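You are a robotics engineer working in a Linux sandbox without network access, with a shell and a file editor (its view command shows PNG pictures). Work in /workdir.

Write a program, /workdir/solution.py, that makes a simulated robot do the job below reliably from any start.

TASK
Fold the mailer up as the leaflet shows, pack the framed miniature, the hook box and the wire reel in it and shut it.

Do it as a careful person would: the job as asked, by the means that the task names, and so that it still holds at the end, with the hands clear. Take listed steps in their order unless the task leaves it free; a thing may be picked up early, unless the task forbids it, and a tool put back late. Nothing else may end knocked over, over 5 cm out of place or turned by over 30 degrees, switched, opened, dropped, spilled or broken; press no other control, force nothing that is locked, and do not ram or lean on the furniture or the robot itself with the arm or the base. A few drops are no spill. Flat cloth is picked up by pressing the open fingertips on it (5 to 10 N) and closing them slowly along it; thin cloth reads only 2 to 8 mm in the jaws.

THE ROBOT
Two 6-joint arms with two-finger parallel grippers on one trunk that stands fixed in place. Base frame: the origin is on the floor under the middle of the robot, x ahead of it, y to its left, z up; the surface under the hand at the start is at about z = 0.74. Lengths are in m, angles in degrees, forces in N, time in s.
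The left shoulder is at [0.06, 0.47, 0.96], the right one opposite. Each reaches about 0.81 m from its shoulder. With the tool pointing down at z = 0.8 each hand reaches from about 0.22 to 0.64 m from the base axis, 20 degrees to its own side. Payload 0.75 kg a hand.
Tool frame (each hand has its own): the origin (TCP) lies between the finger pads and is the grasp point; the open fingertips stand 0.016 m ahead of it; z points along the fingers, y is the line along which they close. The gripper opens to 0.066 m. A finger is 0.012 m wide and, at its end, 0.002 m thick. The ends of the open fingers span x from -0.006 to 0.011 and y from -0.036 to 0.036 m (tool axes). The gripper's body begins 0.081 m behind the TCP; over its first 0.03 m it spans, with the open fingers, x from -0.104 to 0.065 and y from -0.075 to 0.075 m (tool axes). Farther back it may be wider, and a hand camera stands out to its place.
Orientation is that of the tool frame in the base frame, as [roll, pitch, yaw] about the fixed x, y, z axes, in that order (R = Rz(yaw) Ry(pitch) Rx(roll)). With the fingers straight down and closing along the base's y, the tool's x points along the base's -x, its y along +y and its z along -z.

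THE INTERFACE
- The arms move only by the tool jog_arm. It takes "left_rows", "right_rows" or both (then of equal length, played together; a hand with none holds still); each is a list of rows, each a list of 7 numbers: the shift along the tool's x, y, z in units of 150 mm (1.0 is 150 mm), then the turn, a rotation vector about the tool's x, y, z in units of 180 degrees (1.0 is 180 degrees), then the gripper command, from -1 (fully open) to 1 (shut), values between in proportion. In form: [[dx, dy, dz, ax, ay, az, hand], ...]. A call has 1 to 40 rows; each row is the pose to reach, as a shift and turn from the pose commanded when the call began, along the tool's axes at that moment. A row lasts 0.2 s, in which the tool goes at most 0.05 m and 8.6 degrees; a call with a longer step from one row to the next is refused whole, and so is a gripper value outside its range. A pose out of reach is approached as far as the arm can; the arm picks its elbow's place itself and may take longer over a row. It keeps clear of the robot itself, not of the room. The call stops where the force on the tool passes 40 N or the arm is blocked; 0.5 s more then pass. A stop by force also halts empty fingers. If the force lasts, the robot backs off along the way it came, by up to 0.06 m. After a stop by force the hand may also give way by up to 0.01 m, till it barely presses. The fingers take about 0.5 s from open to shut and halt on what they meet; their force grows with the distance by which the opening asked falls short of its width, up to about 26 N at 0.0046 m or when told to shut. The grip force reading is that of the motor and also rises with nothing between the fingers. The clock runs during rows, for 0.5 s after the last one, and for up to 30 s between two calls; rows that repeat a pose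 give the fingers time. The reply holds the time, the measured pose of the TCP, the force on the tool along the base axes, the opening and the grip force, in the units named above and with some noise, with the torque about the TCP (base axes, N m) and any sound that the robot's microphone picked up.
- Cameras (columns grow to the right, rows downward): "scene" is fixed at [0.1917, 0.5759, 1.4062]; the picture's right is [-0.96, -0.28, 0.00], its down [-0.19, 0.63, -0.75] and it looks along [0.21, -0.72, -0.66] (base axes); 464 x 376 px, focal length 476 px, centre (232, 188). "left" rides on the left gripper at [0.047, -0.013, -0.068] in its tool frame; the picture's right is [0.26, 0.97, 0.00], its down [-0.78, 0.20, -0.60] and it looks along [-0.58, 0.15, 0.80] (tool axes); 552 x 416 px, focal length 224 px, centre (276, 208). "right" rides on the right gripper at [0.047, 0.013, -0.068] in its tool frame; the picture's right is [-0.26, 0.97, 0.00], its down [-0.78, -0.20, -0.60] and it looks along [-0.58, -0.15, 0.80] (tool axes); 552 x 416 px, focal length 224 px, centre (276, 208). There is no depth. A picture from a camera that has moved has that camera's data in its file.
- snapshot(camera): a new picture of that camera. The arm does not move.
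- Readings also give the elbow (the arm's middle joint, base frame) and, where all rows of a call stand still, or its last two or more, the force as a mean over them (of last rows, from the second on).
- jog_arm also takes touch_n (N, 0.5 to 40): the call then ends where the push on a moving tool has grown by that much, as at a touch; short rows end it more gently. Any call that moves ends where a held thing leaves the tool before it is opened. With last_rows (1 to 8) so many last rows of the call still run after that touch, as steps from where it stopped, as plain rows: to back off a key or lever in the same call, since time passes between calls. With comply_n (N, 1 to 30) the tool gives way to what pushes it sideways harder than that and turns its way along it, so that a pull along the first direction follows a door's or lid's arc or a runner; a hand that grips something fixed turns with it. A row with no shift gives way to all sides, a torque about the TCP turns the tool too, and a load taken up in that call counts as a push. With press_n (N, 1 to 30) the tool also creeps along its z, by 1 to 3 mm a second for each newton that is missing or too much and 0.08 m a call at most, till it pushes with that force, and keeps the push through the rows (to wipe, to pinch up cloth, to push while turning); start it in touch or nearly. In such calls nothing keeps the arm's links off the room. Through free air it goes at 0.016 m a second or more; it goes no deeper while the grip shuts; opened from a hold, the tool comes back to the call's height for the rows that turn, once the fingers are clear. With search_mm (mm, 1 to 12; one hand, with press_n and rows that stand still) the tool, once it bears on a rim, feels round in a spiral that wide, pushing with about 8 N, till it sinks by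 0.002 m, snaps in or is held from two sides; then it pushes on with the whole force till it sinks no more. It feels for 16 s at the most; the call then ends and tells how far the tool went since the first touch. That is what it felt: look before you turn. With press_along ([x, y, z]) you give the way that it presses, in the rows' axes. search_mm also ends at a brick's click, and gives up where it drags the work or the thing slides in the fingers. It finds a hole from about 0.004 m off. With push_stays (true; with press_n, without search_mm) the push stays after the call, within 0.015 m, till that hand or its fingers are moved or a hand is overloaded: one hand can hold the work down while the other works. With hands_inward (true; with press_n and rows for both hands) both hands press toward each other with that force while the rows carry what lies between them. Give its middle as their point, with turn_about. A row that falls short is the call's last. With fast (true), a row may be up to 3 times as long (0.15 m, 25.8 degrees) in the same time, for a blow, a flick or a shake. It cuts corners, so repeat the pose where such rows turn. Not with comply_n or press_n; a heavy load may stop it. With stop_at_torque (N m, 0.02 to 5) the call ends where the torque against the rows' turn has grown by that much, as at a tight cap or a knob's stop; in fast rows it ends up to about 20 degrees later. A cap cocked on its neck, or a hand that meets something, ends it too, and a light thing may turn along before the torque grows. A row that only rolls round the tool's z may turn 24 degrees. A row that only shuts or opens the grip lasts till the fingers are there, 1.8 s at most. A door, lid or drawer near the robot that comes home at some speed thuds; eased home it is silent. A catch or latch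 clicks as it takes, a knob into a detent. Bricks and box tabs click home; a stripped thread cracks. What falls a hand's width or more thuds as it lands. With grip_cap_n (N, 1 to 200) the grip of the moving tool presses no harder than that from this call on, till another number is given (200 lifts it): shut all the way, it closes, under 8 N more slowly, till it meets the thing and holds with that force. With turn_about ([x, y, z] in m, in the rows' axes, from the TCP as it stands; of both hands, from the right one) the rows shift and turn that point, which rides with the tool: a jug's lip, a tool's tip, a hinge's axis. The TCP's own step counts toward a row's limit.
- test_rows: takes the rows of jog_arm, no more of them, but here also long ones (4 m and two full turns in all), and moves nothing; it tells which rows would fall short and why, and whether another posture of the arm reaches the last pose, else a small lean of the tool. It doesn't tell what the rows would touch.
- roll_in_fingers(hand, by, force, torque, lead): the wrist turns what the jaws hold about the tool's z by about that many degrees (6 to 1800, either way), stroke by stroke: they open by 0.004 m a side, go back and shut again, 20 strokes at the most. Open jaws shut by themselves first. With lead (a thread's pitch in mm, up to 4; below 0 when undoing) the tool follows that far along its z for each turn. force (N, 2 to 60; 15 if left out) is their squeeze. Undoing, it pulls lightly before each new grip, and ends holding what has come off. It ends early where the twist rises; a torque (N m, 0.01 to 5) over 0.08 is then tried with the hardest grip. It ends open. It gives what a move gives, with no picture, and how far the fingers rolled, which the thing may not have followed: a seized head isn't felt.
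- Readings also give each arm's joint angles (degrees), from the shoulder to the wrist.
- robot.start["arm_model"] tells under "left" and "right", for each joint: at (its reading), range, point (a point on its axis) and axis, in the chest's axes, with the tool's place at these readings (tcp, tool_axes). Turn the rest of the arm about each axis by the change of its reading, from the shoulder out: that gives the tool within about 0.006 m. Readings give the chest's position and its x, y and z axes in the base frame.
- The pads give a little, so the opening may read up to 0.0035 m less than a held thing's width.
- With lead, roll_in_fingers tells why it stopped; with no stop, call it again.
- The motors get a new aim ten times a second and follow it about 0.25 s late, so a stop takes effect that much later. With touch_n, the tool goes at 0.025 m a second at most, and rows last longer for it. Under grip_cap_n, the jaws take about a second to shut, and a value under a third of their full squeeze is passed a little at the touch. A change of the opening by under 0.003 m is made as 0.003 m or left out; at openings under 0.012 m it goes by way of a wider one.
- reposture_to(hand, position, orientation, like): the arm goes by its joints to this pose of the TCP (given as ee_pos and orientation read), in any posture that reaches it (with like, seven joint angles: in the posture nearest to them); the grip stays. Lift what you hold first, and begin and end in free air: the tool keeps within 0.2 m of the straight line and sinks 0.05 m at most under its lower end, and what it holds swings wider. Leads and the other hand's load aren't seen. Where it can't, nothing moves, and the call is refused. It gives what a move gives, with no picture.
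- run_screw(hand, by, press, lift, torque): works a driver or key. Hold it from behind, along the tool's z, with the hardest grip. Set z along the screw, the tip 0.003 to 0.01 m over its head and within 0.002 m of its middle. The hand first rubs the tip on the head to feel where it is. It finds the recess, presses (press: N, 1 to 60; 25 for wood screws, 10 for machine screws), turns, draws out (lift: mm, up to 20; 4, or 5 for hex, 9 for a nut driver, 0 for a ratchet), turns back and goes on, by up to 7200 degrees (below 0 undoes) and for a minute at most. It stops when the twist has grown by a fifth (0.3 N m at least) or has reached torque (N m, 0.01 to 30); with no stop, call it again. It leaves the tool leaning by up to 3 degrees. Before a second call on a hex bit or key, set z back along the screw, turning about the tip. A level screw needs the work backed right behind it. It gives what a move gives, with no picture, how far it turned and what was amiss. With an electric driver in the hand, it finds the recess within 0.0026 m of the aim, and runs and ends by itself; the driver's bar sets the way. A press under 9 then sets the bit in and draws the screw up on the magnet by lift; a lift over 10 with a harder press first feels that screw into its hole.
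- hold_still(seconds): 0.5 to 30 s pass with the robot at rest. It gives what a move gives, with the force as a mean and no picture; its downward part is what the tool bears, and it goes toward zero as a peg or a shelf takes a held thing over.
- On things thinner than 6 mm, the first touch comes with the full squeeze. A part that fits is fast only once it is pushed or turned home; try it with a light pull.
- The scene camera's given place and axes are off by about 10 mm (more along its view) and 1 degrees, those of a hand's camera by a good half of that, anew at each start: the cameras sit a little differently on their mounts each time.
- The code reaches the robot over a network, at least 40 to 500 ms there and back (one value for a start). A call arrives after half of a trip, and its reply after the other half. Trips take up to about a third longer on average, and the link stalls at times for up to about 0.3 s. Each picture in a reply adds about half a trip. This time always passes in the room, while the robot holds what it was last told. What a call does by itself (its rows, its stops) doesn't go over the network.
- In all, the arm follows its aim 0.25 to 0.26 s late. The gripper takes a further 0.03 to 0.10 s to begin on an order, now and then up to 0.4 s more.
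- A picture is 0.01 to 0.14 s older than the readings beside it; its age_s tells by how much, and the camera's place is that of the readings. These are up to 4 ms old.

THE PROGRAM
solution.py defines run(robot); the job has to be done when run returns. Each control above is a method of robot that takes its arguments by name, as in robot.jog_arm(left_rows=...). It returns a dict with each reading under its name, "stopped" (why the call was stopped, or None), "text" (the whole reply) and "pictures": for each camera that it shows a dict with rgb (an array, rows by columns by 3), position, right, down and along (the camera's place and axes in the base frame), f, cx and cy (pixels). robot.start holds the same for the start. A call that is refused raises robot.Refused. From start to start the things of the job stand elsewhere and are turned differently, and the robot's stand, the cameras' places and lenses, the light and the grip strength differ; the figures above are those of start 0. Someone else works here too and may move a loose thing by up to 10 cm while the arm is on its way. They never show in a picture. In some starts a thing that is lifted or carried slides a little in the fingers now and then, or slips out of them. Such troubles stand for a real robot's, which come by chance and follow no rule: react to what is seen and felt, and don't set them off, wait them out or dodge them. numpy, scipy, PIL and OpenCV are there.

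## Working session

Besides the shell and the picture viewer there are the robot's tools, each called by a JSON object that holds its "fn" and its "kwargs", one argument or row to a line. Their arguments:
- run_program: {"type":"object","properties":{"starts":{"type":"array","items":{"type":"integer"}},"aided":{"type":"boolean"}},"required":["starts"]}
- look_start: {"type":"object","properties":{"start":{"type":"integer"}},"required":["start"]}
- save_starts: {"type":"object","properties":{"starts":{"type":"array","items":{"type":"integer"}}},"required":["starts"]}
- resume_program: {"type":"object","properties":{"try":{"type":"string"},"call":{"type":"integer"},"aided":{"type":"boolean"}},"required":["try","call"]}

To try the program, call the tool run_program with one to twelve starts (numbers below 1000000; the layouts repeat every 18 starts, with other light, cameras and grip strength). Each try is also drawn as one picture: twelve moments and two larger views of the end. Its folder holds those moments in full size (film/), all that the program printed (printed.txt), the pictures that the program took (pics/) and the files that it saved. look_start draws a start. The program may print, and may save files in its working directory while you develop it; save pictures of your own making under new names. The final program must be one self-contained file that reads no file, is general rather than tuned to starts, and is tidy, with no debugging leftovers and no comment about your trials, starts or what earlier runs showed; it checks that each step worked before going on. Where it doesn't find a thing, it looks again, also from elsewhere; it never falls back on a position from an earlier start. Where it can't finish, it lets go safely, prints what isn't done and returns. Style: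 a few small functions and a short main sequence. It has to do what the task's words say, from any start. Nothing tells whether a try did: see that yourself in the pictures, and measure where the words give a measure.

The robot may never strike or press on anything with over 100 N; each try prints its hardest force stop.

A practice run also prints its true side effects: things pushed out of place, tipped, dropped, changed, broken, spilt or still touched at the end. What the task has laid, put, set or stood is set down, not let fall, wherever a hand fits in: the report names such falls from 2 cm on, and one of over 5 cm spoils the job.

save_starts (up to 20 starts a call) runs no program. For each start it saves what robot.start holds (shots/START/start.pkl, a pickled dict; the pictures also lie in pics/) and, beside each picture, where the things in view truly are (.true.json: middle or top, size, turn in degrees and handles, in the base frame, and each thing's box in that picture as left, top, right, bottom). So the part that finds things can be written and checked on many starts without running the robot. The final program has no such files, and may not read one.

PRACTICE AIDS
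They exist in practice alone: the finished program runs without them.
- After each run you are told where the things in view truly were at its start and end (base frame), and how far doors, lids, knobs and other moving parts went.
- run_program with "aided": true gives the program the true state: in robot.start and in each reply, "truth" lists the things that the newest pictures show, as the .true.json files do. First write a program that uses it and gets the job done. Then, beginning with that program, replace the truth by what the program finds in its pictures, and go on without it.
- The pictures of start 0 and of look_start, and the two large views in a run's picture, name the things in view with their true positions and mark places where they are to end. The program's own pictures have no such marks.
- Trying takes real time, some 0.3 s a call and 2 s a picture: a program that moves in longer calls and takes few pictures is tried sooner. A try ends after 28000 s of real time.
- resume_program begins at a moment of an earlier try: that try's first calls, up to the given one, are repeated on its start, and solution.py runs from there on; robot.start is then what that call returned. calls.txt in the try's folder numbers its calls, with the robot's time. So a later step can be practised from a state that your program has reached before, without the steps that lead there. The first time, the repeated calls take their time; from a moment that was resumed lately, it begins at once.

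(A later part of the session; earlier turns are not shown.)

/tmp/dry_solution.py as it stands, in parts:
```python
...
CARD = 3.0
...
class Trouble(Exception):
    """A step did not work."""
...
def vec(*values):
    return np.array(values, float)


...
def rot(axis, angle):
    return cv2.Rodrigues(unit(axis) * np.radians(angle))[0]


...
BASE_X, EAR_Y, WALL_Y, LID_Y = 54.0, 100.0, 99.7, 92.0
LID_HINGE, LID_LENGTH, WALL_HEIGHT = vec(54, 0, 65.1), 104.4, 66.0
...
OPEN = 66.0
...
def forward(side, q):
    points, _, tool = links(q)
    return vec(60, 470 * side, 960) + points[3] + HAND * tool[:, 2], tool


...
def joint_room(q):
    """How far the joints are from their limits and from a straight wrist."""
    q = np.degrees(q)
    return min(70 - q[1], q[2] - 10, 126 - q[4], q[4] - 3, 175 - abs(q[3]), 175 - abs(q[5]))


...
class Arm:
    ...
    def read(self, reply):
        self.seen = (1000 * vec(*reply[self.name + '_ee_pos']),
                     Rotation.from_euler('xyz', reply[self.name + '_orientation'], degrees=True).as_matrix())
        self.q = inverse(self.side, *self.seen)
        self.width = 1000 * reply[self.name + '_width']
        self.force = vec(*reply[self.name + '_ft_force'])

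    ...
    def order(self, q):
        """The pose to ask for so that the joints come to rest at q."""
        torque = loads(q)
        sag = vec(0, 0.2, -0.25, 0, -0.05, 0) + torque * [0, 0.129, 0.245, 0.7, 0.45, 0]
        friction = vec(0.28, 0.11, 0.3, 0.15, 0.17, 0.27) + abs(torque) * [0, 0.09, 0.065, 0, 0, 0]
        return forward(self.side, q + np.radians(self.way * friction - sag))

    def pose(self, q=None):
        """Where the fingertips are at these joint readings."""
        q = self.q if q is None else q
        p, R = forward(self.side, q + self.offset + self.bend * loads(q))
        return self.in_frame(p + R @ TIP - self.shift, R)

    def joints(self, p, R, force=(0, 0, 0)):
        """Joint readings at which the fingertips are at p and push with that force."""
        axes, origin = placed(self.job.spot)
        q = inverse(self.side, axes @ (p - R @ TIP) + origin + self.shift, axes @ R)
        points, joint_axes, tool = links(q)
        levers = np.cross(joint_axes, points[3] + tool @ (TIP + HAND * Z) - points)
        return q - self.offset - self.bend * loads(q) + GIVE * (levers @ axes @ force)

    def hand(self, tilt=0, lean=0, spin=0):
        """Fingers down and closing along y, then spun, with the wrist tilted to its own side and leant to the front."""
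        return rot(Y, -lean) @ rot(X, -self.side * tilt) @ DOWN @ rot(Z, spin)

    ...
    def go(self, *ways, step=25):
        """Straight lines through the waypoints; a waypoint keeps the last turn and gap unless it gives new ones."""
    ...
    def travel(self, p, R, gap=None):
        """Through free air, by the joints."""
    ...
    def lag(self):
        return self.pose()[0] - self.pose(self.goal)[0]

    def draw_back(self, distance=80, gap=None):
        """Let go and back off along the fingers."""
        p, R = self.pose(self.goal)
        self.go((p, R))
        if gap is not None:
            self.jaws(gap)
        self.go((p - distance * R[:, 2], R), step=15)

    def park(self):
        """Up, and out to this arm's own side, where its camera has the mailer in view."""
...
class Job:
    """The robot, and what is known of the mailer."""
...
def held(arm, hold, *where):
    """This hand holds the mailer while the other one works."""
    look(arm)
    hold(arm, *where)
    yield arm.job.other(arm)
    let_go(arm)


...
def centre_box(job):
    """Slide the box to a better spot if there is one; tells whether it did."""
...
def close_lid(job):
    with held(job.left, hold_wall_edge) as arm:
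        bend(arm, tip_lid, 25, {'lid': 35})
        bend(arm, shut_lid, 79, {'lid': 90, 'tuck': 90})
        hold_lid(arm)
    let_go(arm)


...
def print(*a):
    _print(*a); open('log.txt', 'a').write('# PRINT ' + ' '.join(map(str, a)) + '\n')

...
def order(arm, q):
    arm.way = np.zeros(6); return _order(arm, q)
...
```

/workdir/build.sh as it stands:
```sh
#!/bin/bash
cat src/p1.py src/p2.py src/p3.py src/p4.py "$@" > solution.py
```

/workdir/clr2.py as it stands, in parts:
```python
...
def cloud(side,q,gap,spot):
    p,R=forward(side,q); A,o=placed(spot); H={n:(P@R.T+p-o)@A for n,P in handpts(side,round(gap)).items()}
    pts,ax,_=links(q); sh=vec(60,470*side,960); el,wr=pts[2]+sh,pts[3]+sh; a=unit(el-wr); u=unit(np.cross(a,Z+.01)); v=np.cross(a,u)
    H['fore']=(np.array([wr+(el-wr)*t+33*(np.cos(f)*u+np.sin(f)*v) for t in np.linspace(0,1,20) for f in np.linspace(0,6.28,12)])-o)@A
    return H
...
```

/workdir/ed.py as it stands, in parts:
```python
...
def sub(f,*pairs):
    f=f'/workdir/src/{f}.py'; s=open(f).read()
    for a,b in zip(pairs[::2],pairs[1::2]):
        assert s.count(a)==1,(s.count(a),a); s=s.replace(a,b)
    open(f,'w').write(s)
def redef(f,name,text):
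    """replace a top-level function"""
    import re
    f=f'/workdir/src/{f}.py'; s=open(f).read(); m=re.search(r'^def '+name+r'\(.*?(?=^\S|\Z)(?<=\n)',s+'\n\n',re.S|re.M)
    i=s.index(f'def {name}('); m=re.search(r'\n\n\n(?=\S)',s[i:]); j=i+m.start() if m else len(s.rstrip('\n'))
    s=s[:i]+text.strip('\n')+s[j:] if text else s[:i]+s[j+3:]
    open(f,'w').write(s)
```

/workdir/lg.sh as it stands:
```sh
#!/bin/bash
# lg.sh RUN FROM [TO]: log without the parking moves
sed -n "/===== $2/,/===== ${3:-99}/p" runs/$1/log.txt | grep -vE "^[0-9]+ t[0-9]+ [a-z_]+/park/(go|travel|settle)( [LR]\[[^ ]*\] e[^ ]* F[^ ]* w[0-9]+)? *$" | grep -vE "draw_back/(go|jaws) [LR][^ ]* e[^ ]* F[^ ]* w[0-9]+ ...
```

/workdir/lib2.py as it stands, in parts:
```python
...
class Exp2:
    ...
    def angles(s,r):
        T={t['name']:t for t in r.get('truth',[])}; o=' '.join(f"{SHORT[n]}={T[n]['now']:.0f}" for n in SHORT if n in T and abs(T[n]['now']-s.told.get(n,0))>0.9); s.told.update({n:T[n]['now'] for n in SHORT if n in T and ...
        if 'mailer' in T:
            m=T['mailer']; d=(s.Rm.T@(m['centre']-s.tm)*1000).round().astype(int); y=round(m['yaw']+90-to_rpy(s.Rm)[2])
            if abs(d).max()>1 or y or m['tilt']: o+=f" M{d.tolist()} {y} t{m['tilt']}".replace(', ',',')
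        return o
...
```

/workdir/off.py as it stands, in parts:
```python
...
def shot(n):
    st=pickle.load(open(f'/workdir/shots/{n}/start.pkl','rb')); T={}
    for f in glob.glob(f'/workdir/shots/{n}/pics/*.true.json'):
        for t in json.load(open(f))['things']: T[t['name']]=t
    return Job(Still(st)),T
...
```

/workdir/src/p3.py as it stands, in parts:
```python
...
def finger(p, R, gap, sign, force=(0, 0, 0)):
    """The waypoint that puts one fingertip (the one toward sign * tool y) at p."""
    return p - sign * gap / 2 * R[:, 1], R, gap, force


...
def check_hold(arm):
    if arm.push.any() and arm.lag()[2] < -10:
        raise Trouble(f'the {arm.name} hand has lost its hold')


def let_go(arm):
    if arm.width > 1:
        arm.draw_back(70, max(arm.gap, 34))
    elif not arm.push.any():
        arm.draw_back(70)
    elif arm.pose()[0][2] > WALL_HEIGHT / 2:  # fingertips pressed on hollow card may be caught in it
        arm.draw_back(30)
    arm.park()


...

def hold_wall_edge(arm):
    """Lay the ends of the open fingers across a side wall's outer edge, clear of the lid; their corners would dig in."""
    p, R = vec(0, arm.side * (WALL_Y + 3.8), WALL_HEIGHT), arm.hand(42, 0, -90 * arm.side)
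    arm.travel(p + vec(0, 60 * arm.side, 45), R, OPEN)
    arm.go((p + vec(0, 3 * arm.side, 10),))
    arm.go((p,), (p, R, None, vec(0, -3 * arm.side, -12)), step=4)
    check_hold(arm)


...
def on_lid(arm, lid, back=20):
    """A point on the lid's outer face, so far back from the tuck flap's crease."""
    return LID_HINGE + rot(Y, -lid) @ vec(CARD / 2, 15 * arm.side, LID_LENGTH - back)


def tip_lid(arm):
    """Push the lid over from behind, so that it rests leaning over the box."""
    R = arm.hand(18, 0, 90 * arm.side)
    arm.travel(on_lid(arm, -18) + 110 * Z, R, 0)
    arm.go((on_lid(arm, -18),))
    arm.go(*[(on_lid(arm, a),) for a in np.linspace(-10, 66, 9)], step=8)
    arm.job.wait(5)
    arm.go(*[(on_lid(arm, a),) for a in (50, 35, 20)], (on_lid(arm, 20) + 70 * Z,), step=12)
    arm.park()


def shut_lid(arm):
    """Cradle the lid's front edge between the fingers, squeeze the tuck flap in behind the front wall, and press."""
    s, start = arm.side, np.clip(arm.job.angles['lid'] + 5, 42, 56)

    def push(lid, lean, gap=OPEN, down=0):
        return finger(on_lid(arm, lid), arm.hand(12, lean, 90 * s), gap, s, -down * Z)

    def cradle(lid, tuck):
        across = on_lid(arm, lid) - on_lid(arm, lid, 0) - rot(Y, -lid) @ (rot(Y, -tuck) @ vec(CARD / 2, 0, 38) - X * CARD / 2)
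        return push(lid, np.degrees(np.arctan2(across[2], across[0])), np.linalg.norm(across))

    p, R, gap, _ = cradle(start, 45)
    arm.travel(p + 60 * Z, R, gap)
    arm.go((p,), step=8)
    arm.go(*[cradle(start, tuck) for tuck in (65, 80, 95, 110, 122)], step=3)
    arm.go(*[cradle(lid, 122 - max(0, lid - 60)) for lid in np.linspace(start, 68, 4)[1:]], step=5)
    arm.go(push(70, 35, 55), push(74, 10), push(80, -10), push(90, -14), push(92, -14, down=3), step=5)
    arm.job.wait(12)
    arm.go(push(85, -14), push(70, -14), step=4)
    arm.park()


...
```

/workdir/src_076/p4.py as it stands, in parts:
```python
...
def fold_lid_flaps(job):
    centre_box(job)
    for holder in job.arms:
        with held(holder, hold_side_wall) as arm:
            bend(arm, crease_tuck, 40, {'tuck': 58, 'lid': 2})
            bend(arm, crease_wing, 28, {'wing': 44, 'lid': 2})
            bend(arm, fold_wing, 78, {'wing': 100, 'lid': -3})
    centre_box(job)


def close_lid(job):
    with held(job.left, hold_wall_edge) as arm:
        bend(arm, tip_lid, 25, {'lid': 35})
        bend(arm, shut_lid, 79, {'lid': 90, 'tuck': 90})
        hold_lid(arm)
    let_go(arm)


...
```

```bash
cd /workdir && W=200 ./lg.sh 076_start178 10 | grep -v "more_views/snap *$" | sed -n 8,40p; W=200 ./lg.sh 076_start178 3 4 | grep -v "more_views/snap *$" | sed -n 14,60p
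```

```text
806 tip_lid/wait R[-19,-18,100] e[3,-3,0] F[2,-1,3] w0 
807 tip_lid/go R[26,-16,212] e[0,-1,-2] F[0,1,-2] w0 lid=36 back=91
# look err [0.  0.7 0.1] tuck 68/54 
# look err [-0.3  0.5  0.3] tuck 67/54 
826 shut_lid/go R[-27,-15,137] e[0,0,0] F[0,1,3] w55 lid=40
827 shut_lid/go R[-19,-14,116] e[-5,1,-1] F[-2,0,3] w35 lid=50 tuck=104 M[1,4,5,2,0] F[7,39,4,11,0] H[36,-31,-85,11,0] W[-9,-38,-141,12,0]
828 shut_lid/go R[-31,-13,96] e[2,2,14] F[-1,-4,14] w41 front=91 lid=58 H[38,-31,-84,11,0] W[-7,-38,-140,11,0]
829 shut_lid/go R[-23,-10,140] e[39,5,69] F[1,1,6] w66 !stopped in row 22 (right hand): the force on the tool passed its limit at 40 N (the readings are from after the stop); the commanded pose is now
830 recover/go L[1,105,64] e[0,2,-2] F[-1,3,14] w66 
# PRINT the right arm was stopped: stopped in row 22 (right hand): the force on the tool passed its limit at 40 N (the readings are from after the stop); the commanded pose is now the measured one
833 draw_back/go R[-25,-29,198] e[-6,2,-9] F[0,1,-3] w66 tuck=55
# look err [-0.4  0.5 -0.4] tuck 49/55 
850 shut_lid/go R[-26,-15,138] e[1,0,0] F[2,0,2] w56 lid=39
851 shut_lid/go R[-19,-14,117] e[-5,1,-1] F[-1,-1,4] w35 lid=47 tuck=109 M[-2,4,3,1,0] F[6,40,2,11,0] H[32,-32,-87,11,0] W[-12,-37,-143,12,0]
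852 shut_lid/go R[-36,-14,83] e[-3,1,1] F[0,-1,5] w37 lid=68 tuck=104 H[35,-32,-86,11,0] W[-9,-37,-142,11,0]
853 shut_lid/go R[-61,-17,71] e[1,-2,-1] F[1,2,4] w66 lid=91 tuck=89
855 shut_lid/go R[-58,-15,104] e[-1,0,0] F[0,0,-2] w66 
# look err [ 0.2  1.3 -0.1] lid 84/91 Rt 77/83 
871 press/go R[-30,-16,77] e[0,-1,-1] F[2,0,2] w0 
872 press/go R[-31,-17,62] e[-1,-2,-4] F[2,2,7] w0 
875 draw_back/go L[7,157,116] e[-2,1,-2] F[3,-3,-2] w66 Ri=97
# state Rt=83 Ro=90 Rfe=90 Ri=97 Lo=90 Lfe=90 Lt=81 Li=98 Rbe=90 Lbe=90 front=89 Rw=97 lid=91 back=91 tuck=88 Lw=98 spot [378.5 -23.5   7. ] cpu 3
201 pinch/go R[72,-101,32] e[-1,-1,-1] F[2,1,2] w37 
202 pinch/jaws R[71,-101,32] e[-2,-1,-1] F[0,0,1] w10 
203 pinch/jaws R[71,-100,32] e[-2,0,-2] F[1,0,5] w2 Rbe=90 M[-5,5,0,2,0]
204 slide_to/go R[98,-19,34] e[0,-1,0] F[-6,-5,1] w2 M[29,92,-4,2,0]
# look err [ 0.1 -1.1 -0.1] 
# look err [-0.4  0.4 -0.1] 
215 pinch/go R[75,-101,31] e[1,-1,-2] F[0,1,2] w37 
216 pinch/jaws R[74,-102,29] e[0,-2,-5] F[-3,-2,0] w10 
217 pinch/jaws R[74,-101,29] e[0,-1,-5] F[2,1,4] w2 M[-6,4,1,2,0]
219 press/go L[-90,27,13] e[-1,2,-2] F[0,-1,2] w0 
220 press/go L[-91,27,4] e[-2,2,1] F[-1,4,22] w0 
221 steer_back_wall/go R[-9,-101,125] e[1,-1,-3] F[5,7,-5] w2 front=57 back=17 M[-32,4,1,48,58]
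222 start_front_wall/wait L[-91,27,4] e[-2,2,1] F[-2,4,23] w0 R[-9,-101,125] e[0,-1,-3] F[4,6,-4] w2 
223 steer_back_wall/go R[39,-101,92] e[0,-1,-2] F[-4,-6,0] w2 front=32 back=22 M[-14,4,1,30,32]
228 steer_back_wall/go R[72,-100,32] e[-1,0,-1] F[-7,-5,0] w2 M[-7,6,0,4,1]
230 draw_back/jaws R[72,-99,33] e[-1,1,0] F[-7,-4,0] w34 M[-6,5,1,4,3]
231 draw_back/go R[90,-99,101] e[0,1,0] F[-8,-7,0] w34 M[-1,6,1,23,23]
# PRINT TIPPED
237 press/go R[-14,-167,14] e[-4,-2,-1] F[0,-1,3] w0 M[-6,5,1,10,9]
238 press/go R[-11,-167,2] e[-1,-2,-1] F[0,0,17] w0 M[-6,6,1,2,0]
# look err [ 0.   0.7 -0.5] 
# look err [ 0.4  0.4 -0.2] 
246 press/go L[-24,46,14] e[-2,1,-1] F[-1,3,2] w0 
247 press/go L[-22,44,6] e[0,-1,3] F[2,0,22] w0 
# look err [-0.  -0.3 -0.4] 
251 pinch/go R[74,-101,31] e[0,-1,-2] F[1,1,1] w37 
252 pinch/jaws R[73,-101,31] e[-1,-1,-2] F[1,0,2] w10 
253 pinch/jaws R[73,-99,30] e[-1,1,-3] F[6,4,6] w2 
254 steer_back_wall/go R[33,-101,33] e[2,-1,2] F[1,0,6] w2 back=84 M[-8,6,0,1,0]
255 bend_back_wall/wait L[-23,45,6] e[-2,-1,3] F[0,0,21] w0 R[33,-101,33] e[2,-1,2] F[1,1,5] w2 
256 steer_back_wall/go R[56,-103,36] e[1,-3,-3] F[-3,-4,-2] w2 back=43
# look err [ 0.5  0.2 -0. ] 
265 pinch/go R[60,-101,36] e[0,-1,-2] F[1,0,2] w37 back=40
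266 pinch/jaws R[60,-101,36] e[0,-1,-2] F[0,0,1] w10 
267 pinch/jaws R[59,-99,36] e[-2,1,-2] F[-1,-2,2] w2 
268 steer_back_wall/go R[28,-100,29] e[-1,0,0] F[0,0,3] w2 back=87 M[-8,5,0,1,0]
269 bend_back_wall/wait L[-23,45,6] e[-3,-2,3] F[0,1,22] w0 R[28,-100,29] e[-1,0,0] F[0,1,5] w2 
270 steer_back_wall/go R[52,-101,36] e[-1,-1,-2] F[-4,-5,-1] w2 back=47
# look err [-0.7  0.4  0. ] 
278 park/go L[-21,45,130] e[-2,-3,0] F[0,1,-3] w0 back=45
# state Rbe=90 Lbe=92 front=31 back=45 spot [362.7 -20.2  -3. ] cpu 2
# ===== 4 raise the front wall
```

```bash
cd /workdir && export OMP_NUM_THREADS=1 && cat > v/h3.py <<'E'
src=open('/workdir/clr2.py').read().split("if __name__")[0]; exec(src)
job,T0=shot(int(glob.glob('/workdir/shots/*')[0].split('/')[-1])); L=job.left; Rr=job.right
SP=((365,-15,0),(350,-15,0),(380,-15,0),(370,-60,0),(370,25,0),(365,-15,10),(365,-15,-10))
def plat(side,q):
    p,R=forward(side,q); c=p+np.array([[65,0,-82],[-104,0,-112],[-104,0,-152],[0,76,-85],[0,-76,-85],[0,0,-235],[0,0,16]])@R.T
    return np.max((c[:,::2]-(165,838)),1).min()
for tilt,lean,spin in ((66,0,-90),(70,0,90),(70,10,90),(66,10,-90)):
    rooms=[]
    for sp in SP:
        job.spot=vec(*sp); rooms.append(joint_room(L.joints(vec(0,98,71),L.hand(tilt,lean,spin))))
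    job.spot=vec(*SP[0]); R=L.hand(tilt,lean,spin); q=L.joints(vec(0,98,71),R); H=cloud(1,q,0,job.spot)
    d=L.pose(L.joints(vec(0,98,71),R,-14*Z))[0]-vec(0,98,71)
    print(tilt,lean,spin,np.round(rooms),np.degrees(q).round(),'low',{n:round(P[:,2].min()) for n,P in H.items()},'give',d)
job.spot=vec(*SP[0]); d=L.pose(L.joints(vec(0,98,66),L.hand(45,10),-13*Z))[0]-vec(0,98,66); print('old give',d)
for y in -15,0,15,25:
  for tt,ts in ((18,12),(26,12),(26,18),(32,22)):
    o=[]
    for sp in SP:
        job.spot=vec(*sp)
        f=lambda lid,back=20: LID_HINGE+rot(Y,-lid)@vec(1.5,y,LID_LENGTH-back)
        qs=[Rr.joints(f(-18)+110*Z,Rr.hand(tt,0,-90)),Rr.joints(f(-18),Rr.hand(tt,0,-90)),Rr.joints(f(66),Rr.hand(tt,0,-90))]
        def cr(lid,tuck):
            a=f(lid)-f(lid,0)-rot(Y,-lid)@(rot(Y,-tuck)@vec(1.5,0,38)-X*1.5); return finger(f(lid),Rr.hand(ts,np.degrees(np.arctan2(a[2],a[0])),-90),np.linalg.norm(a),-1)[:2]
        q2=[Rr.joints(*cr(l,t)) for l,t in ((42,45),(42,122),(56,122),(68,114))]+[Rr.joints(*finger(f(l),Rr.hand(ts,k,-90),66,-1)[:2]) for l,k in ((74,10),(92,-14))]
        o.append(f'{min(map(joint_room,qs)):.0f}/{min(map(joint_room,q2)):.0f}/{min(plat(-1,q) for q in q2):.0f}')
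    print(y,tt,ts,*o)
job.spot=vec(*SP[0]); p,R=cr(50,122); print('x give',Rr.pose(Rr.joints(p,R,X))[0]-p, np.degrees([Rr.joints(*cr(l,t)) for l,t in ((42,45),(42,122),(56,122),(68,114))]).round())
E
python3 v/h3.py; grep -h "shut_lid/go" runs/076_start245/log.txt | grep reach | head -2 | cut -c1-420
```

```text
66 0 -90 [33. 35. 32. 31. 35. 37. 29.] [ -32.   37.  117. -108.   55.  -27.] low {'tip+': 66, 'f+': 66, 'tip-': 66, 'f-': 66, 'rail': 80, 'cam': 134, 'motor': 73, 'brk': 19, 'fore': 142} give [ -8.1   7.3 -19.2]
70 0 90 [20. 17. 22. 23. 18. 10. 28.] [ -31.   38.  117. -110.   59.  155.] low {'tip+': 66, 'f+': 66, 'tip-': 66, 'f-': 66, 'rail': 79, 'cam': 38, 'motor': 92, 'brk': 153, 'fore': 134} give [ -8.2   6.9 -19.3]
70 10 90 [ 6.  4.  8. 10.  5. -3. 16.] [ -32.   37.  120. -116.   58.  169.] low {'tip+': 66, 'f+': 66, 'tip-': 65, 'f-': 61, 'rail': 66, 'cam': 34, 'motor': 88, 'brk': 147, 'fore': 134} give [ -8.3   7.1 -19.6]
66 10 -90 [34. 35. 33. 32. 36. 37. 30.] [ -33.   36.  120. -115.   54.  -13.] low {'tip+': 65, 'f+': 61, 'tip-': 67, 'f-': 67, 'rail': 67, 'cam': 133, 'motor': 69, 'brk': 16, 'fore': 141} give [ -8.3   7.5 -19.6]
old give [ -7.3   8.8 -17.2]
-15 18 12 27/31/42 31/33/27 16/29/57 34/31/47 2/22/47 2/25/50 33/30/39
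-15 26 12 32/31/42 35/33/27 30/29/57 35/31/47 21/22/47 27/25/50 32/30/39
-15 26 18 32/27/44 35/28/29 30/26/59 35/23/49 21/27/49 27/17/54 32/32/39
-15 32 22 32/22/46 30/23/31 32/20/61 32/18/51 28/24/51 29/11/57 25/26/40
0 18 12 17/28/42 27/30/27 2/26/57 32/32/47 2/18/47 2/26/48 30/28/42
0 26 12 30/28/42 32/30/27 27/26/57 36/32/47 2/18/47 20/26/48 33/28/42
0 26 18 30/28/44 32/29/29 27/27/59 36/24/49 2/24/49 20/18/52 33/30/42
0 32 22 32/23/46 31/24/31 30/22/61 32/19/51 25/26/51 27/13/55 26/28/43
15 18 12 2/25/42 16/28/27 2/23/57 30/33/47 2/13/47 2/23/45 23/26/44
15 26 12 27/25/42 30/28/27 20/23/57 34/33/47 2/13/47 5/23/45 32/26/44
15 26 18 27/29/44 30/30/29 20/27/59 34/25/49 2/20/49 5/20/49 32/28/44
15 32 22 30/24/46 31/25/31 28/23/61 32/20/51 17/24/51 25/14/52 27/30/45
25 18 12 2/23/42 2/26/27 2/20/57 27/31/47 2/8/47 2/21/43 13/24/46
25 26 12 24/23/42 28/26/27 10/20/57 32/31/47 2/8/47 2/21/43 30/24/46
25 26 18 24/28/44 28/30/29 10/25/59 32/26/49 2/18/49 2/21/47 30/27/46
25 32 22 29/25/46 31/26/31 26/24/61 32/21/51 2/21/51 22/15/50 28/29/47
x give [ 2.7 -1.4  0.4] [[  50.   40.   66.   30.   70.  -46.]
 [  68.   28.   99.  -63.   28.   21.]
 [  74.   33.  104.  -95.   38.   51.]
 [  76.   37.  105. -102.   44.   59.]]
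773 t1494 bend/shut_lid/go R[-32,-14,100] e[2,1,18] F[-1,-5,4] w35 !right hand out of reach, approached as far as the arm can: row 8 (row 8: the arm would meet the robot's body; short by 0.006 m and 3.0 degrees) lid=60 H[43,-41,94,11,0] W[-7,-48,-5,11,0]
795 t1539 bend/shut_lid/go R[-30,-14,102] e[3,1,19] F[-2,-1,4] w35 !right hand out of reach, approached as far as the arm can: row 8 (row 8: the arm would meet the robot's body; short by 0.008 m and 4.0 degrees) lid=59 tuck=98
```

```bash
cd /workdir && cat > v/t76.py <<'E'

def run(robot):
    job = Job(robot); arm = job.right
    def test(arm, ways):
        p0, R0 = arm.told; rows = []
        for p, R, force in ways:
            P, Q = arm.order(arm.joints(p, R, force))
            rows.append(np.r_[R0.T @ (P - p0) / 150, cv2.Rodrigues(R0.T @ Q)[0].ravel() / np.pi, 0].round(6).tolist())
        try: t = robot.test_rows(**{arm.name + '_rows': rows})['text']
        except robot.Refused as e: t = 'REFUSED ' + str(e)
        return ' '.join(l for l in t.splitlines() if not l.startswith(('clock', 'left_', 'right_', 'chest', 'stops')))[:110]
    for y, ts in ((-15, 12), (15, 12), (15, 18)):
        f = lambda lid, back=20: LID_HINGE + rot(Y, -lid) @ vec(1.5, y, LID_LENGTH - back)
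        def cr(lid, tuck, up=0):
            a = f(lid) - f(lid, 0) - rot(Y, -lid) @ (rot(Y, -tuck) @ vec(1.5, 0, 38) - X * 1.5)
            return (*finger(f(lid) + up * Z, arm.hand(ts, np.degrees(np.arctan2(a[2], a[0])), -90), np.linalg.norm(a), -1)[:2], (0, 0, 0))
        for sy, yaw in ((-15, 0), (25, 0), (-15, 10)):
            o = []
            for x in 365, 350, 340, 330, 320:
                job.spot = vec(x, sy, yaw)
                t = test(arm, [cr(42, 45, 60), cr(42, 45), cr(42, 80), cr(42, 122), cr(51, 122), cr(60, 122), cr(68, 114)])
                o.append('X' if 'short' in t or 'meet' in t else t[:12])
            print(y, ts, sy, yaw, o)
    print(t)
    arm = job.left
    for tilt, spin in ((66, -90), (70, 90)):
        for spot in (365, -15, 0), (345, 25, 10), (380, -60, -10):
            job.spot = vec(*spot); R = arm.hand(tilt, 0, spin); home = vec(-55, 200, 175)
            print(tilt, spin, spot, test(arm, [(home, arm.hand(24, 4), (0, 0, 0)), (vec(0, 150, 110), R, (0, 0, 0)), (vec(0, 98, 71), R, (0, 0, 0)), (vec(0, 98, 71), R, (0, 0, -14))]))
E
./build.sh v/t76.py
```

```text
(no output)
```

{"fn": "run_program", "kwargs": {
  "starts": [162],
  "aided": true
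}}

```text
start 162: the program ran to its end; ended at 6 s after 53 calls; force stops 0; side effects: none; picture: runs/077_start162/film.png
truly, at the start (base frame, m): mailer middle [0.347, -0.091, 0.741], turned -91.0 degrees; framed miniature middle [0.506, 0.205, 0.748], turned 32.0 degrees; mailer inside top [0.351, -0.091, 0.743], turned -91.0 degrees; hook box middle [0.554, -0.313, 0.748], turned -148.0 degrees; wire reel middle [0.465, -0.297, 0.748], turned 95.0 degrees; mailer right wall top middle [0.343, -0.261, 0.741], turned to 0.0 degrees (shut 90.0, open 0.0); mailer right outer wall middle [0.343, -0.226, 0.741], turned to -0.0 degrees (shut 90.0, open 0.0); mailer right inner wall middle [0.342, -0.295, 0.741], turned to 0.0 degrees (shut 90.0, open 0.0); mailer right front ear middle [0.26, -0.213, 0.741], turned to -0.0 degrees (shut 90.0, open 0.0); mailer left front ear middle [0.265, 0.035, 0.741], turned to -0.0 degrees (shut 90.0, open 0.0); mailer right back ear middle [0.428, -0.216, 0.741], turned to 0.0 degrees (shut 90.0, open 0.0); mailer left outer wall middle [0.35, 0.044, 0.741], turned to -0.0 degrees (shut 90.0, open 0.0); mailer left wall top middle [0.35, 0.079, 0.741], turned to 0.0 degrees (shut 90.0, open 0.0); mailer left inner wall middle [0.351, 0.113, 0.741], turned to 0.0 degrees (shut 90.0, open 0.0); mailer front wall middle [0.261, -0.089, 0.741], turned to 0.0 degrees (shut 90.0, open 0.0); mailer left back ear middle [0.433, 0.031, 0.741], turned to 0.0 degrees (shut 90.0, open 0.0)
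truly, at the end (base frame, m): mailer middle [0.347, -0.091, 0.741], turned -91.0 degrees; framed miniature middle [0.506, 0.205, 0.748], turned 32.0 degrees; mailer inside top [0.351, -0.091, 0.743], turned -91.0 degrees; hook box middle [0.554, -0.313, 0.748], turned -148.0 degrees; wire reel middle [0.465, -0.297, 0.748], turned 95.0 degrees; mailer right wall top middle [0.343, -0.261, 0.741], turned to 0.0 degrees (shut 90.0, open 0.0); mailer right outer wall middle [0.343, -0.226, 0.741], turned to -0.0 degrees (shut 90.0, open 0.0); mailer right inner wall middle [0.342, -0.295, 0.741], turned to 0.0 degrees (shut 90.0, open 0.0); mailer right front ear middle [0.26, -0.213, 0.741], turned to -0.0 degrees (shut 90.0, open 0.0); mailer left front ear middle [0.265, 0.035, 0.741], turned to -0.0 degrees (shut 90.0, open 0.0); mailer right back ear middle [0.428, -0.216, 0.741], turned to 0.0 degrees (shut 90.0, open 0.0); mailer left outer wall middle [0.35, 0.044, 0.741], turned to -0.0 degrees (shut 90.0, open 0.0); mailer left wall top middle [0.35, 0.079, 0.741], turned to 0.0 degrees (shut 90.0, open 0.0); mailer left inner wall middle [0.351, 0.113, 0.741], turned to 0.0 degrees (shut 90.0, open 0.0); mailer front wall middle [0.261, -0.089, 0.741], turned to 0.0 degrees (shut 90.0, open 0.0); mailer left back ear middle [0.433, 0.031, 0.741], turned to 0.0 degrees (shut 90.0, open 0.0)
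truly, parts that move: mailer right wall top turns from 90 (shut) to 0 (open) degrees: 0 at the start, 0 to 0 on the way, 0 at the end; mailer right outer wall turns from 90 (shut) to 0 (open) degrees: -0 at the start, -0 to -0 on the way, -0 at the end; mailer right inner wall turns from 90 (shut) to 0 (open) degrees: 0 at the start, 0 to 0 on the way, 0 at the end; mailer right front ear turns from 90 (shut) to 0 (open) degrees: -0 at the start, -0 to -0 on the way, -0 at the end; mailer left front ear turns from 90 (shut) to 0 (open) degrees: -0 at the start, -0 to -0 on the way, -0 at the end; mailer right back ear turns from 90 (shut) to 0 (open) degrees: 0 at the start, 0 to 0 on the way, 0 at the end; mailer left outer wall turns from 90 (shut) to 0 (open) degrees: -0 at the start, -0 to -0 on the way, -0 at the end; mailer left wall top turns from 90 (shut) to 0 (open) degrees: 0 at the start, 0 to 0 on the way, 0 at the end
-15 12 -15 0 ['every row is', 'every row is', 'X', 'X', 'X']
-15 12 25 0 ['X', 'X', 'X', 'X', 'X']
-15 12 -15 10 ['every row is', 'every row is', 'X', 'X', 'X']
15 12 -15 0 ['X', 'X', 'X', 'X', 'X']
15 12 25 0 ['X', 'X', 'X', 'X', 'X']
15 12 -15 10 ['X', 'X', 'X', 'X', 'X']
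15 18 -15 0 ['every row is', 'X', 'X', 'X', 'X']
15 18 25 0 ['X', 'X', 'X', 'X', 'X']
15 18 -15 10 ['every row is', 'every row is', 'X', 'X', 'X']
right hand would fall short: row 3, 4, 5, 7 (row 3: the arm would meet the other arm; short by 0.004 m and 8.0
66 -90 (365, -15, 0) every row is in reach
66 -90 (345, 25, 10) every row is in reach
66 -90 (380, -60, -10) every row is in reach
70 90 (365, -15, 0) every row is in reach
70 90 (345, 25, 10) every row is in reach
70 90 (380, -60, -10) every row is in reach
```

```bash
cd /workdir && python3 - <<'E'
s=open('v/t76.py').read()
s=s.replace("job = Job(robot); arm = job.right\n","job = Job(robot); arm = job.right; job.left.park(); job.left.travel(vec(0, 140, 110), job.left.hand(66, 0, -90)); arm.park()\n")
s=s.replace("o.append('X' if 'short' in t or 'meet' in t else t[:12])","o.append('ok' if 'every' in t else t.split('short:')[1][:22].split('(')[0] + ('body' if 'body' in t else 'other' if 'other' in t else t[-50:]))")
s=s.replace("((-15, 12), (15, 12), (15, 18))","((-15, 12), (0, 12), (15, 12), (15, 18), (15, 24))").replace("(25, 0), (-15, 10))","(25, 0), (-55, 0), (-15, 10), (-15, -10))").replace("365, 350, 340, 330, 320","365, 355, 347, 340, 330")
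s=s.split("    print(t)\n")[0]
open('v/t76.py','w').write(s)
E
./build.sh v/t76.py
```

```text
(no output)
```

{"fn": "run_program", "kwargs": {
  "starts": [162],
  "aided": true
}}

```text
start 162: the program ran to its end; ended at 25 s after 132 calls; force stops 0; side effects: none; picture: runs/078_start162/film.png
truly, at the start (base frame, m): mailer middle [0.347, -0.091, 0.741], turned -91.0 degrees; framed miniature middle [0.506, 0.205, 0.748], turned 32.0 degrees; mailer inside top [0.351, -0.091, 0.743], turned -91.0 degrees; hook box middle [0.554, -0.313, 0.748], turned -148.0 degrees; wire reel middle [0.465, -0.297, 0.748], turned 95.0 degrees; mailer right wall top middle [0.343, -0.261, 0.741], turned to 0.0 degrees (shut 90.0, open 0.0); mailer right outer wall middle [0.343, -0.226, 0.741], turned to -0.0 degrees (shut 90.0, open 0.0); mailer right inner wall middle [0.342, -0.295, 0.741], turned to 0.0 degrees (shut 90.0, open 0.0); mailer right front ear middle [0.26, -0.213, 0.741], turned to -0.0 degrees (shut 90.0, open 0.0); mailer left front ear middle [0.265, 0.035, 0.741], turned to -0.0 degrees (shut 90.0, open 0.0); mailer right back ear middle [0.428, -0.216, 0.741], turned to 0.0 degrees (shut 90.0, open 0.0); mailer left outer wall middle [0.35, 0.044, 0.741], turned to -0.0 degrees (shut 90.0, open 0.0); mailer left wall top middle [0.35, 0.079, 0.741], turned to 0.0 degrees (shut 90.0, open 0.0); mailer left inner wall middle [0.351, 0.113, 0.741], turned to 0.0 degrees (shut 90.0, open 0.0); mailer front wall middle [0.261, -0.089, 0.741], turned to 0.0 degrees (shut 90.0, open 0.0); mailer left back ear middle [0.433, 0.031, 0.741], turned to 0.0 degrees (shut 90.0, open 0.0)
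truly, at the end (base frame, m): mailer middle [0.347, -0.091, 0.741], turned -91.0 degrees; framed miniature middle [0.506, 0.205, 0.748], turned 32.0 degrees; mailer inside top [0.351, -0.091, 0.743], turned -91.0 degrees; hook box middle [0.554, -0.313, 0.748], turned -148.0 degrees; wire reel middle [0.465, -0.297, 0.748], turned 95.0 degrees; mailer left inner wall middle [0.351, 0.113, 0.741], turned to 0.0 degrees (shut 90.0, open 0.0); mailer left wall top middle [0.35, 0.079, 0.741], turned to 0.0 degrees (shut 90.0, open 0.0); mailer left outer wall middle [0.35, 0.044, 0.741], turned to -0.0 degrees (shut 90.0, open 0.0); mailer left back ear middle [0.433, 0.031, 0.741], turned to 0.0 degrees (shut 90.0, open 0.0); mailer left front ear middle [0.265, 0.035, 0.741], turned to -0.0 degrees (shut 90.0, open 0.0); mailer right outer wall middle [0.343, -0.226, 0.741], turned to -0.0 degrees (shut 90.0, open 0.0); mailer right wall top middle [0.343, -0.261, 0.741], turned to 0.0 degrees (shut 90.0, open 0.0); mailer right front ear middle [0.26, -0.213, 0.741], turned to -0.0 degrees (shut 90.0, open 0.0); mailer right inner wall middle [0.342, -0.295, 0.741], turned to 0.0 degrees (shut 90.0, open 0.0); mailer right back ear middle [0.428, -0.216, 0.741], turned to 0.0 degrees (shut 90.0, open 0.0); mailer left lid wing middle [0.519, 0.021, 0.741], turned to 0.0 degrees (shut 90.0, open 0.0)
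truly, parts that move: mailer right wall top turns from 90 (shut) to 0 (open) degrees: 0 at the start, 0 to 0 on the way, 0 at the end; mailer right outer wall turns from 90 (shut) to 0 (open) degrees: -0 at the start, -0 to -0 on the way, -0 at the end; mailer right inner wall turns from 90 (shut) to 0 (open) degrees: 0 at the start, 0 to 0 on the way, 0 at the end; mailer right front ear turns from 90 (shut) to 0 (open) degrees: -0 at the start, -0 to -0 on the way, -0 at the end; mailer left front ear turns from 90 (shut) to 0 (open) degrees: -0 at the start, -0 to -0 on the way, -0 at the end; mailer right back ear turns from 90 (shut) to 0 (open) degrees: 0 at the start, 0 to 0 on the way, 0 at the end; mailer left outer wall turns from 90 (shut) to 0 (open) degrees: -0 at the start, -0 to -0 on the way, -0 at the end; mailer left wall top turns from 90 (shut) to 0 (open) degrees: 0 at the start, 0 to 0 on the way, 0 at the end
-15 12 -15 0 ['ok', 'ok', 'ok', ' row 7 body', ' row 7 body']
-15 12 25 0 ['ok', 'ok', 'ok', ' row 7 body', ' row 7 body']
-15 12 -55 0 ['ok', 'ok', 'ok', ' row 7 body', ' row 7 body']
-15 12 -15 10 ['ok', 'ok', 'ok', ' row 7 body', ' row 7 body']
-15 12 -15 -10 ['ok', 'ok', 'ok', ' row 7 body', ' row 7 body']
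0 12 -15 0 ['ok', 'ok', 'ok', ' row 7 body', ' row 7 body']
0 12 25 0 ['ok', 'ok', 'ok', ' row 7 body', ' row 7 body']
0 12 -55 0 ['ok', 'ok', 'ok', ' row 7 body', ' row 7 body']
0 12 -15 10 ['ok', 'ok', 'ok', ' row 7 body', ' row 7 body']
0 12 -15 -10 ['ok', 'ok', 'ok', ' row 7 body', ' row 7 body']
15 12 -15 0 ['ok', 'ok', 'ok', ' row 7 body', ' row 7 body']
15 12 25 0 ['ok', 'ok', 'ok', 'ok', ' row 7 body']
15 12 -55 0 ['ok', 'ok', 'ok', ' row 7 body', ' row 7 body']
15 12 -15 10 ['ok', 'ok', 'ok', ' row 7 body', ' row 7 body']
15 12 -15 -10 ['ok', 'ok', 'ok', 'ok', ' row 7 body']
15 18 -15 0 ['ok', 'ok', 'ok', ' row 7 body', ' row 7 body']
15 18 25 0 ['ok', 'ok', 'ok', 'ok', ' row 7 body']
15 18 -55 0 ['ok', 'ok', 'ok', ' row 7 body', ' row 7 body']
15 18 -15 10 ['ok', 'ok', 'ok', ' row 7 body', ' row 7 body']
15 18 -15 -10 ['ok', 'ok', 'ok', 'ok', ' row 7 body']
15 24 -15 0 ['ok', 'ok', 'ok', ' row 7 body', ' row 7 body']
15 24 25 0 ['ok', 'ok', 'ok', ' row 7 body', ' row 7 body']
15 24 -55 0 ['ok', 'ok', 'ok', ' row 7 body', ' row 7 body']
15 24 -15 10 ['ok', 'ok', 'ok', 'ok', ' row 7 body']
15 24 -15 -10 ['ok', 'ok', 'ok', ' row 7 body', ' row 7 body']
```

```bash
cd /workdir && export OMP_NUM_THREADS=1 && cat > v/ed76.py <<'E'
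from ed import *
redef('p3', 'hold_wall_edge', '''def hold_wall_top(arm):
    """Lay the side of the fingers flat across a side wall, clear of the lid; their tips would dig into the card."""
    p, R = vec(0, arm.side * (WALL_Y - 2), WALL_HEIGHT + 5), arm.hand(70, 0, 90 * arm.side)
    arm.travel(p + vec(0, 60 * arm.side, 45), R, 0)
    arm.go((p + 12 * Z,))
    arm.go((p,), (p, R, 0, -14 * Z), step=4)
    check_hold(arm)
''')
sub('p3', '''    elif arm.pose()[0][2] > WALL_HEIGHT / 2:  # fingertips pressed on hollow card may be caught in it
        arm.draw_back(30)
''', '',
'''    """A point on the lid's outer face, so far back from the tuck flap's crease."""
    return LID_HINGE + rot(Y, -lid) @ vec(CARD / 2, 15 * arm.side, LID_LENGTH - back)''',
'''    """A point on the lid's outer face, so far back from the tuck flap's crease, and toward the hand that holds the box."""
    return LID_HINGE + rot(Y, -lid) @ vec(CARD / 2, -15 * arm.side, LID_LENGTH - back)''',
'R = arm.hand(18, 0, 90 * arm.side)\n    arm.travel(on_lid', 'R = arm.hand(32, 0, 90 * arm.side)\n    arm.travel(on_lid',
'''    def push(lid, lean, gap=OPEN, down=0):
        return finger(on_lid(arm, lid), arm.hand(12, lean, 90 * s), gap, s, -down * Z)''',
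'''    def push(lid, lean, gap=OPEN, force=(0, 0, 0)):
        return finger(on_lid(arm, lid), arm.hand(14, lean, 90 * s), gap, s, force)''',
'np.linalg.norm(across))\n', 'np.linalg.norm(across), X * tuck / 110)\n',
'''step=5)
    arm.go(push(70, 35, 55), push(74, 10), push(80, -10), push(90, -14), push(92, -14, down=3), step=5)''',
'''step=5)
    if arm.lag()[2] > 11:
        raise Trouble('the tuck flap has come down on the front wall')
    arm.go(push(70, 35, 55), push(74, 10), push(80, -10), push(90, -14), push(92, -14, force=-3 * Z), step=5)''')
sub('p4', '''{'wing': 100, 'lid': -3})
    centre_box(job)
''', '''{'wing': 100, 'lid': -3})
''', '''def close_lid(job):
    with held(job.left, hold_wall_edge) as arm:''', '''def close_lid(job):
    if job.angles['lid'] < 20:
        centre_box(job)
    with held(job.left, hold_wall_top) as arm:''')
E
PYTHONPATH=. python3 v/ed76.py && sed -n '/^def hold_wall_top/,$p' src/p3.py && python3 dry.py 0 5 9 && python3 clr2.py 0 close_lid; for r in runs/07[456]_start*; do sed -n '/===== 9/,/===== 10/p' $r/log.txt | grep "# state" | grep -oE "spot \[[^]]*\]"; done | tr -s ' ' | tr '\n' ' '
```

```text
def hold_wall_top(arm):
    """Lay the side of the fingers flat across a side wall, clear of the lid; their tips would dig into the card."""
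    p, R = vec(0, arm.side * (WALL_Y - 2), WALL_HEIGHT + 5), arm.hand(70, 0, 90 * arm.side)
    arm.travel(p + vec(0, 60 * arm.side, 45), R, 0)
    arm.go((p + 12 * Z,))
    arm.go((p,), (p, R, 0, -14 * Z), step=4)
    check_hold(arm)


def turn_flap(arm, name, p, R, top):
    """Pinch a flap of the upright lid and turn it about its crease; p and R are the grasp as on the flat blank."""
    def at(angle, deeper=8):
        turn, shift = panel_frames(arm.job.angles | {'back': 90, name: angle})[name]
        return turn @ (p + deeper * R[:, 2]) + shift, turn @ R

    start = arm.job.angles[name]
    pinch(arm, *at(start, 0), CARD)
    arm.go(*map(at, np.linspace(start, top, 11)[1:]), step=8)
    arm.job.wait(4)
    arm.go(*map(at, np.linspace(top, 0.6 * top, 5)[1:]), step=8)
    let_go(arm)


def crease_tuck(arm):
    turn_flap(arm, 'tuck', vec(258, 72 * arm.side, 0), rot(Y, 90) @ arm.hand(68, 0, -90 * arm.side), 100)


def crease_wing(arm):
    """A mere push on the uncreased wing would turn the whole box."""
    turn_flap(arm, arm.name + ' wing', vec(175, 136 * arm.side, 0), rot(Y, 90) @ arm.hand(27, 0, 90 * arm.side), 80)


def fold_wing(arm):
    s = arm.side

    def arc(a):
        y, x = polar(36, a) + polar(np.interp(a, [0, 60], [8, 3]), a - 90)
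        R = arm.hand(50, np.interp(a, [0, 60, 160], [-12, 0, 30]))
        return vec(BASE_X - x, s * (LID_Y + y), 100), R, 0

    p, R = arc(-22)[:2]
    arm.travel(p + vec(0, 70 * s, 70), R, 0)
    arm.go((p + vec(0, 45 * s, 0),), arc(-22))
    over_bend(arm, arc, 0, 166)
    arm.draw_back(70)
    arm.park()


def on_lid(arm, lid, back=20):
    """A point on the lid's outer face, so far back from the tuck flap's crease, and toward the hand that holds the box."""
    return LID_HINGE + rot(Y, -lid) @ vec(CARD / 2, -15 * arm.side, LID_LENGTH - back)


def tip_lid(arm):
    """Push the lid over from behind, so that it rests leaning over the box."""
    R = arm.hand(32, 0, 90 * arm.side)
    arm.travel(on_lid(arm, -18) + 110 * Z, R, 0)
    arm.go((on_lid(arm, -18),))
    arm.go(*[(on_lid(arm, a),) for a in np.linspace(-10, 66, 9)], step=8)
    arm.job.wait(5)
    arm.go(*[(on_lid(arm, a),) for a in (50, 35, 20)], (on_lid(arm, 20) + 70 * Z,), step=12)
    arm.park()


def shut_lid(arm):
    """Cradle the lid's front edge between the fingers, squeeze the tuck flap in behind the front wall, and press."""
    s, start = arm.side, np.clip(arm.job.angles['lid'] + 5, 42, 56)

    def push(lid, lean, gap=OPEN, force=(0, 0, 0)):
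        return finger(on_lid(arm, lid), arm.hand(14, lean, 90 * s), gap, s, force)

    def cradle(lid, tuck):
        across = on_lid(arm, lid) - on_lid(arm, lid, 0) - rot(Y, -lid) @ (rot(Y, -tuck) @ vec(CARD / 2, 0, 38) - X * CARD / 2)
        return push(lid, np.degrees(np.arctan2(across[2], across[0])), np.linalg.norm(across), X * tuck / 110)

    p, R, gap, _ = cradle(start, 45)
    arm.travel(p + 60 * Z, R, gap)
    arm.go((p,), step=8)
    arm.go(*[cradle(start, tuck) for tuck in (65, 80, 95, 110, 122)], step=3)
    arm.go(*[cradle(lid, 122 - max(0, lid - 60)) for lid in np.linspace(start, 68, 4)[1:]], step=5)
    if arm.lag()[2] > 11:
        raise Trouble('the tuck flap has come down on the front wall')
    arm.go(push(70, 35, 55), push(74, 10), push(80, -10), push(90, -14), push(92, -14, force=-3 * Z), step=5)
    arm.job.wait(12)
    arm.go(push(85, -14), push(70, -14), step=4)
    arm.park()


def hold_lid(arm):
    """This also tells a lid that is right down from one that is nearly shut, which the pictures can't."""
    press(arm, on_lid(arm, 91), arm.hand(15, 15), 8)
0 clock 1682
5 clock 1677
9 clock 1675
('close_lid/tip_lid', -1) cam-tuck 0; f+-tuck 0; f--tuck 0; rail-tuck 0; motor-tuck 9
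('close_lid/shut_lid', -1) f+-front 3
('close_lid/hold_lid', -1) f--lid 3; f--tuck 4; f+-lid 6; f+-tuck 7
('close_lid/let_go/draw_back', -1) f--lid 3; f--tuck 4; f+-lid 6; f+-tuck 7
spot [365. -15. 0.] spot [372.5 -14.8 -0.1] spot [374.3 -14.9 0.6] spot [370.7 -15.9 0.7] spot [365. -15. 0.] spot [365. -15. 0.] spot [365. -15. 0.] spot [367.4 -35.7 -2.1] spot [374.2 -16.5 0.3] spot [379.1 -16.3 0.3] spot [365. -15. 0.] spot [365. -15. 0.] spot [373.5 -12.4 0.6] spot [365. -15. 0.] spot [374.9 -16.4 1.5] spot [373.3 -36.9 2.6] spot [374.6 -14.3 0.3] spot [366.9 -15.9 0.9] spot [379.8 -16. 1.6] spot [365. -15. 0.] spot [370.3 -21.4 0.9] spot [365. -15. 0.] spot [379.6 -16.9 -1.1] spot [378.7 -18.2 -1.9] spot [373.6 -11.6 0.6] spot [365. -15. 0.] spot [365. -15. 0.] spot [365. -15. 0.] spot [368.9 -15. 1.4] spot [365. -15. 0.] spot [365. -15. 0.] spot [372.5 -16.5 -0.2] spot [373.1 -13.5 0.3] spot [372.6 -21.5 1.1] spot [365. -15. 0.] spot [365. -15. 0.] 
```

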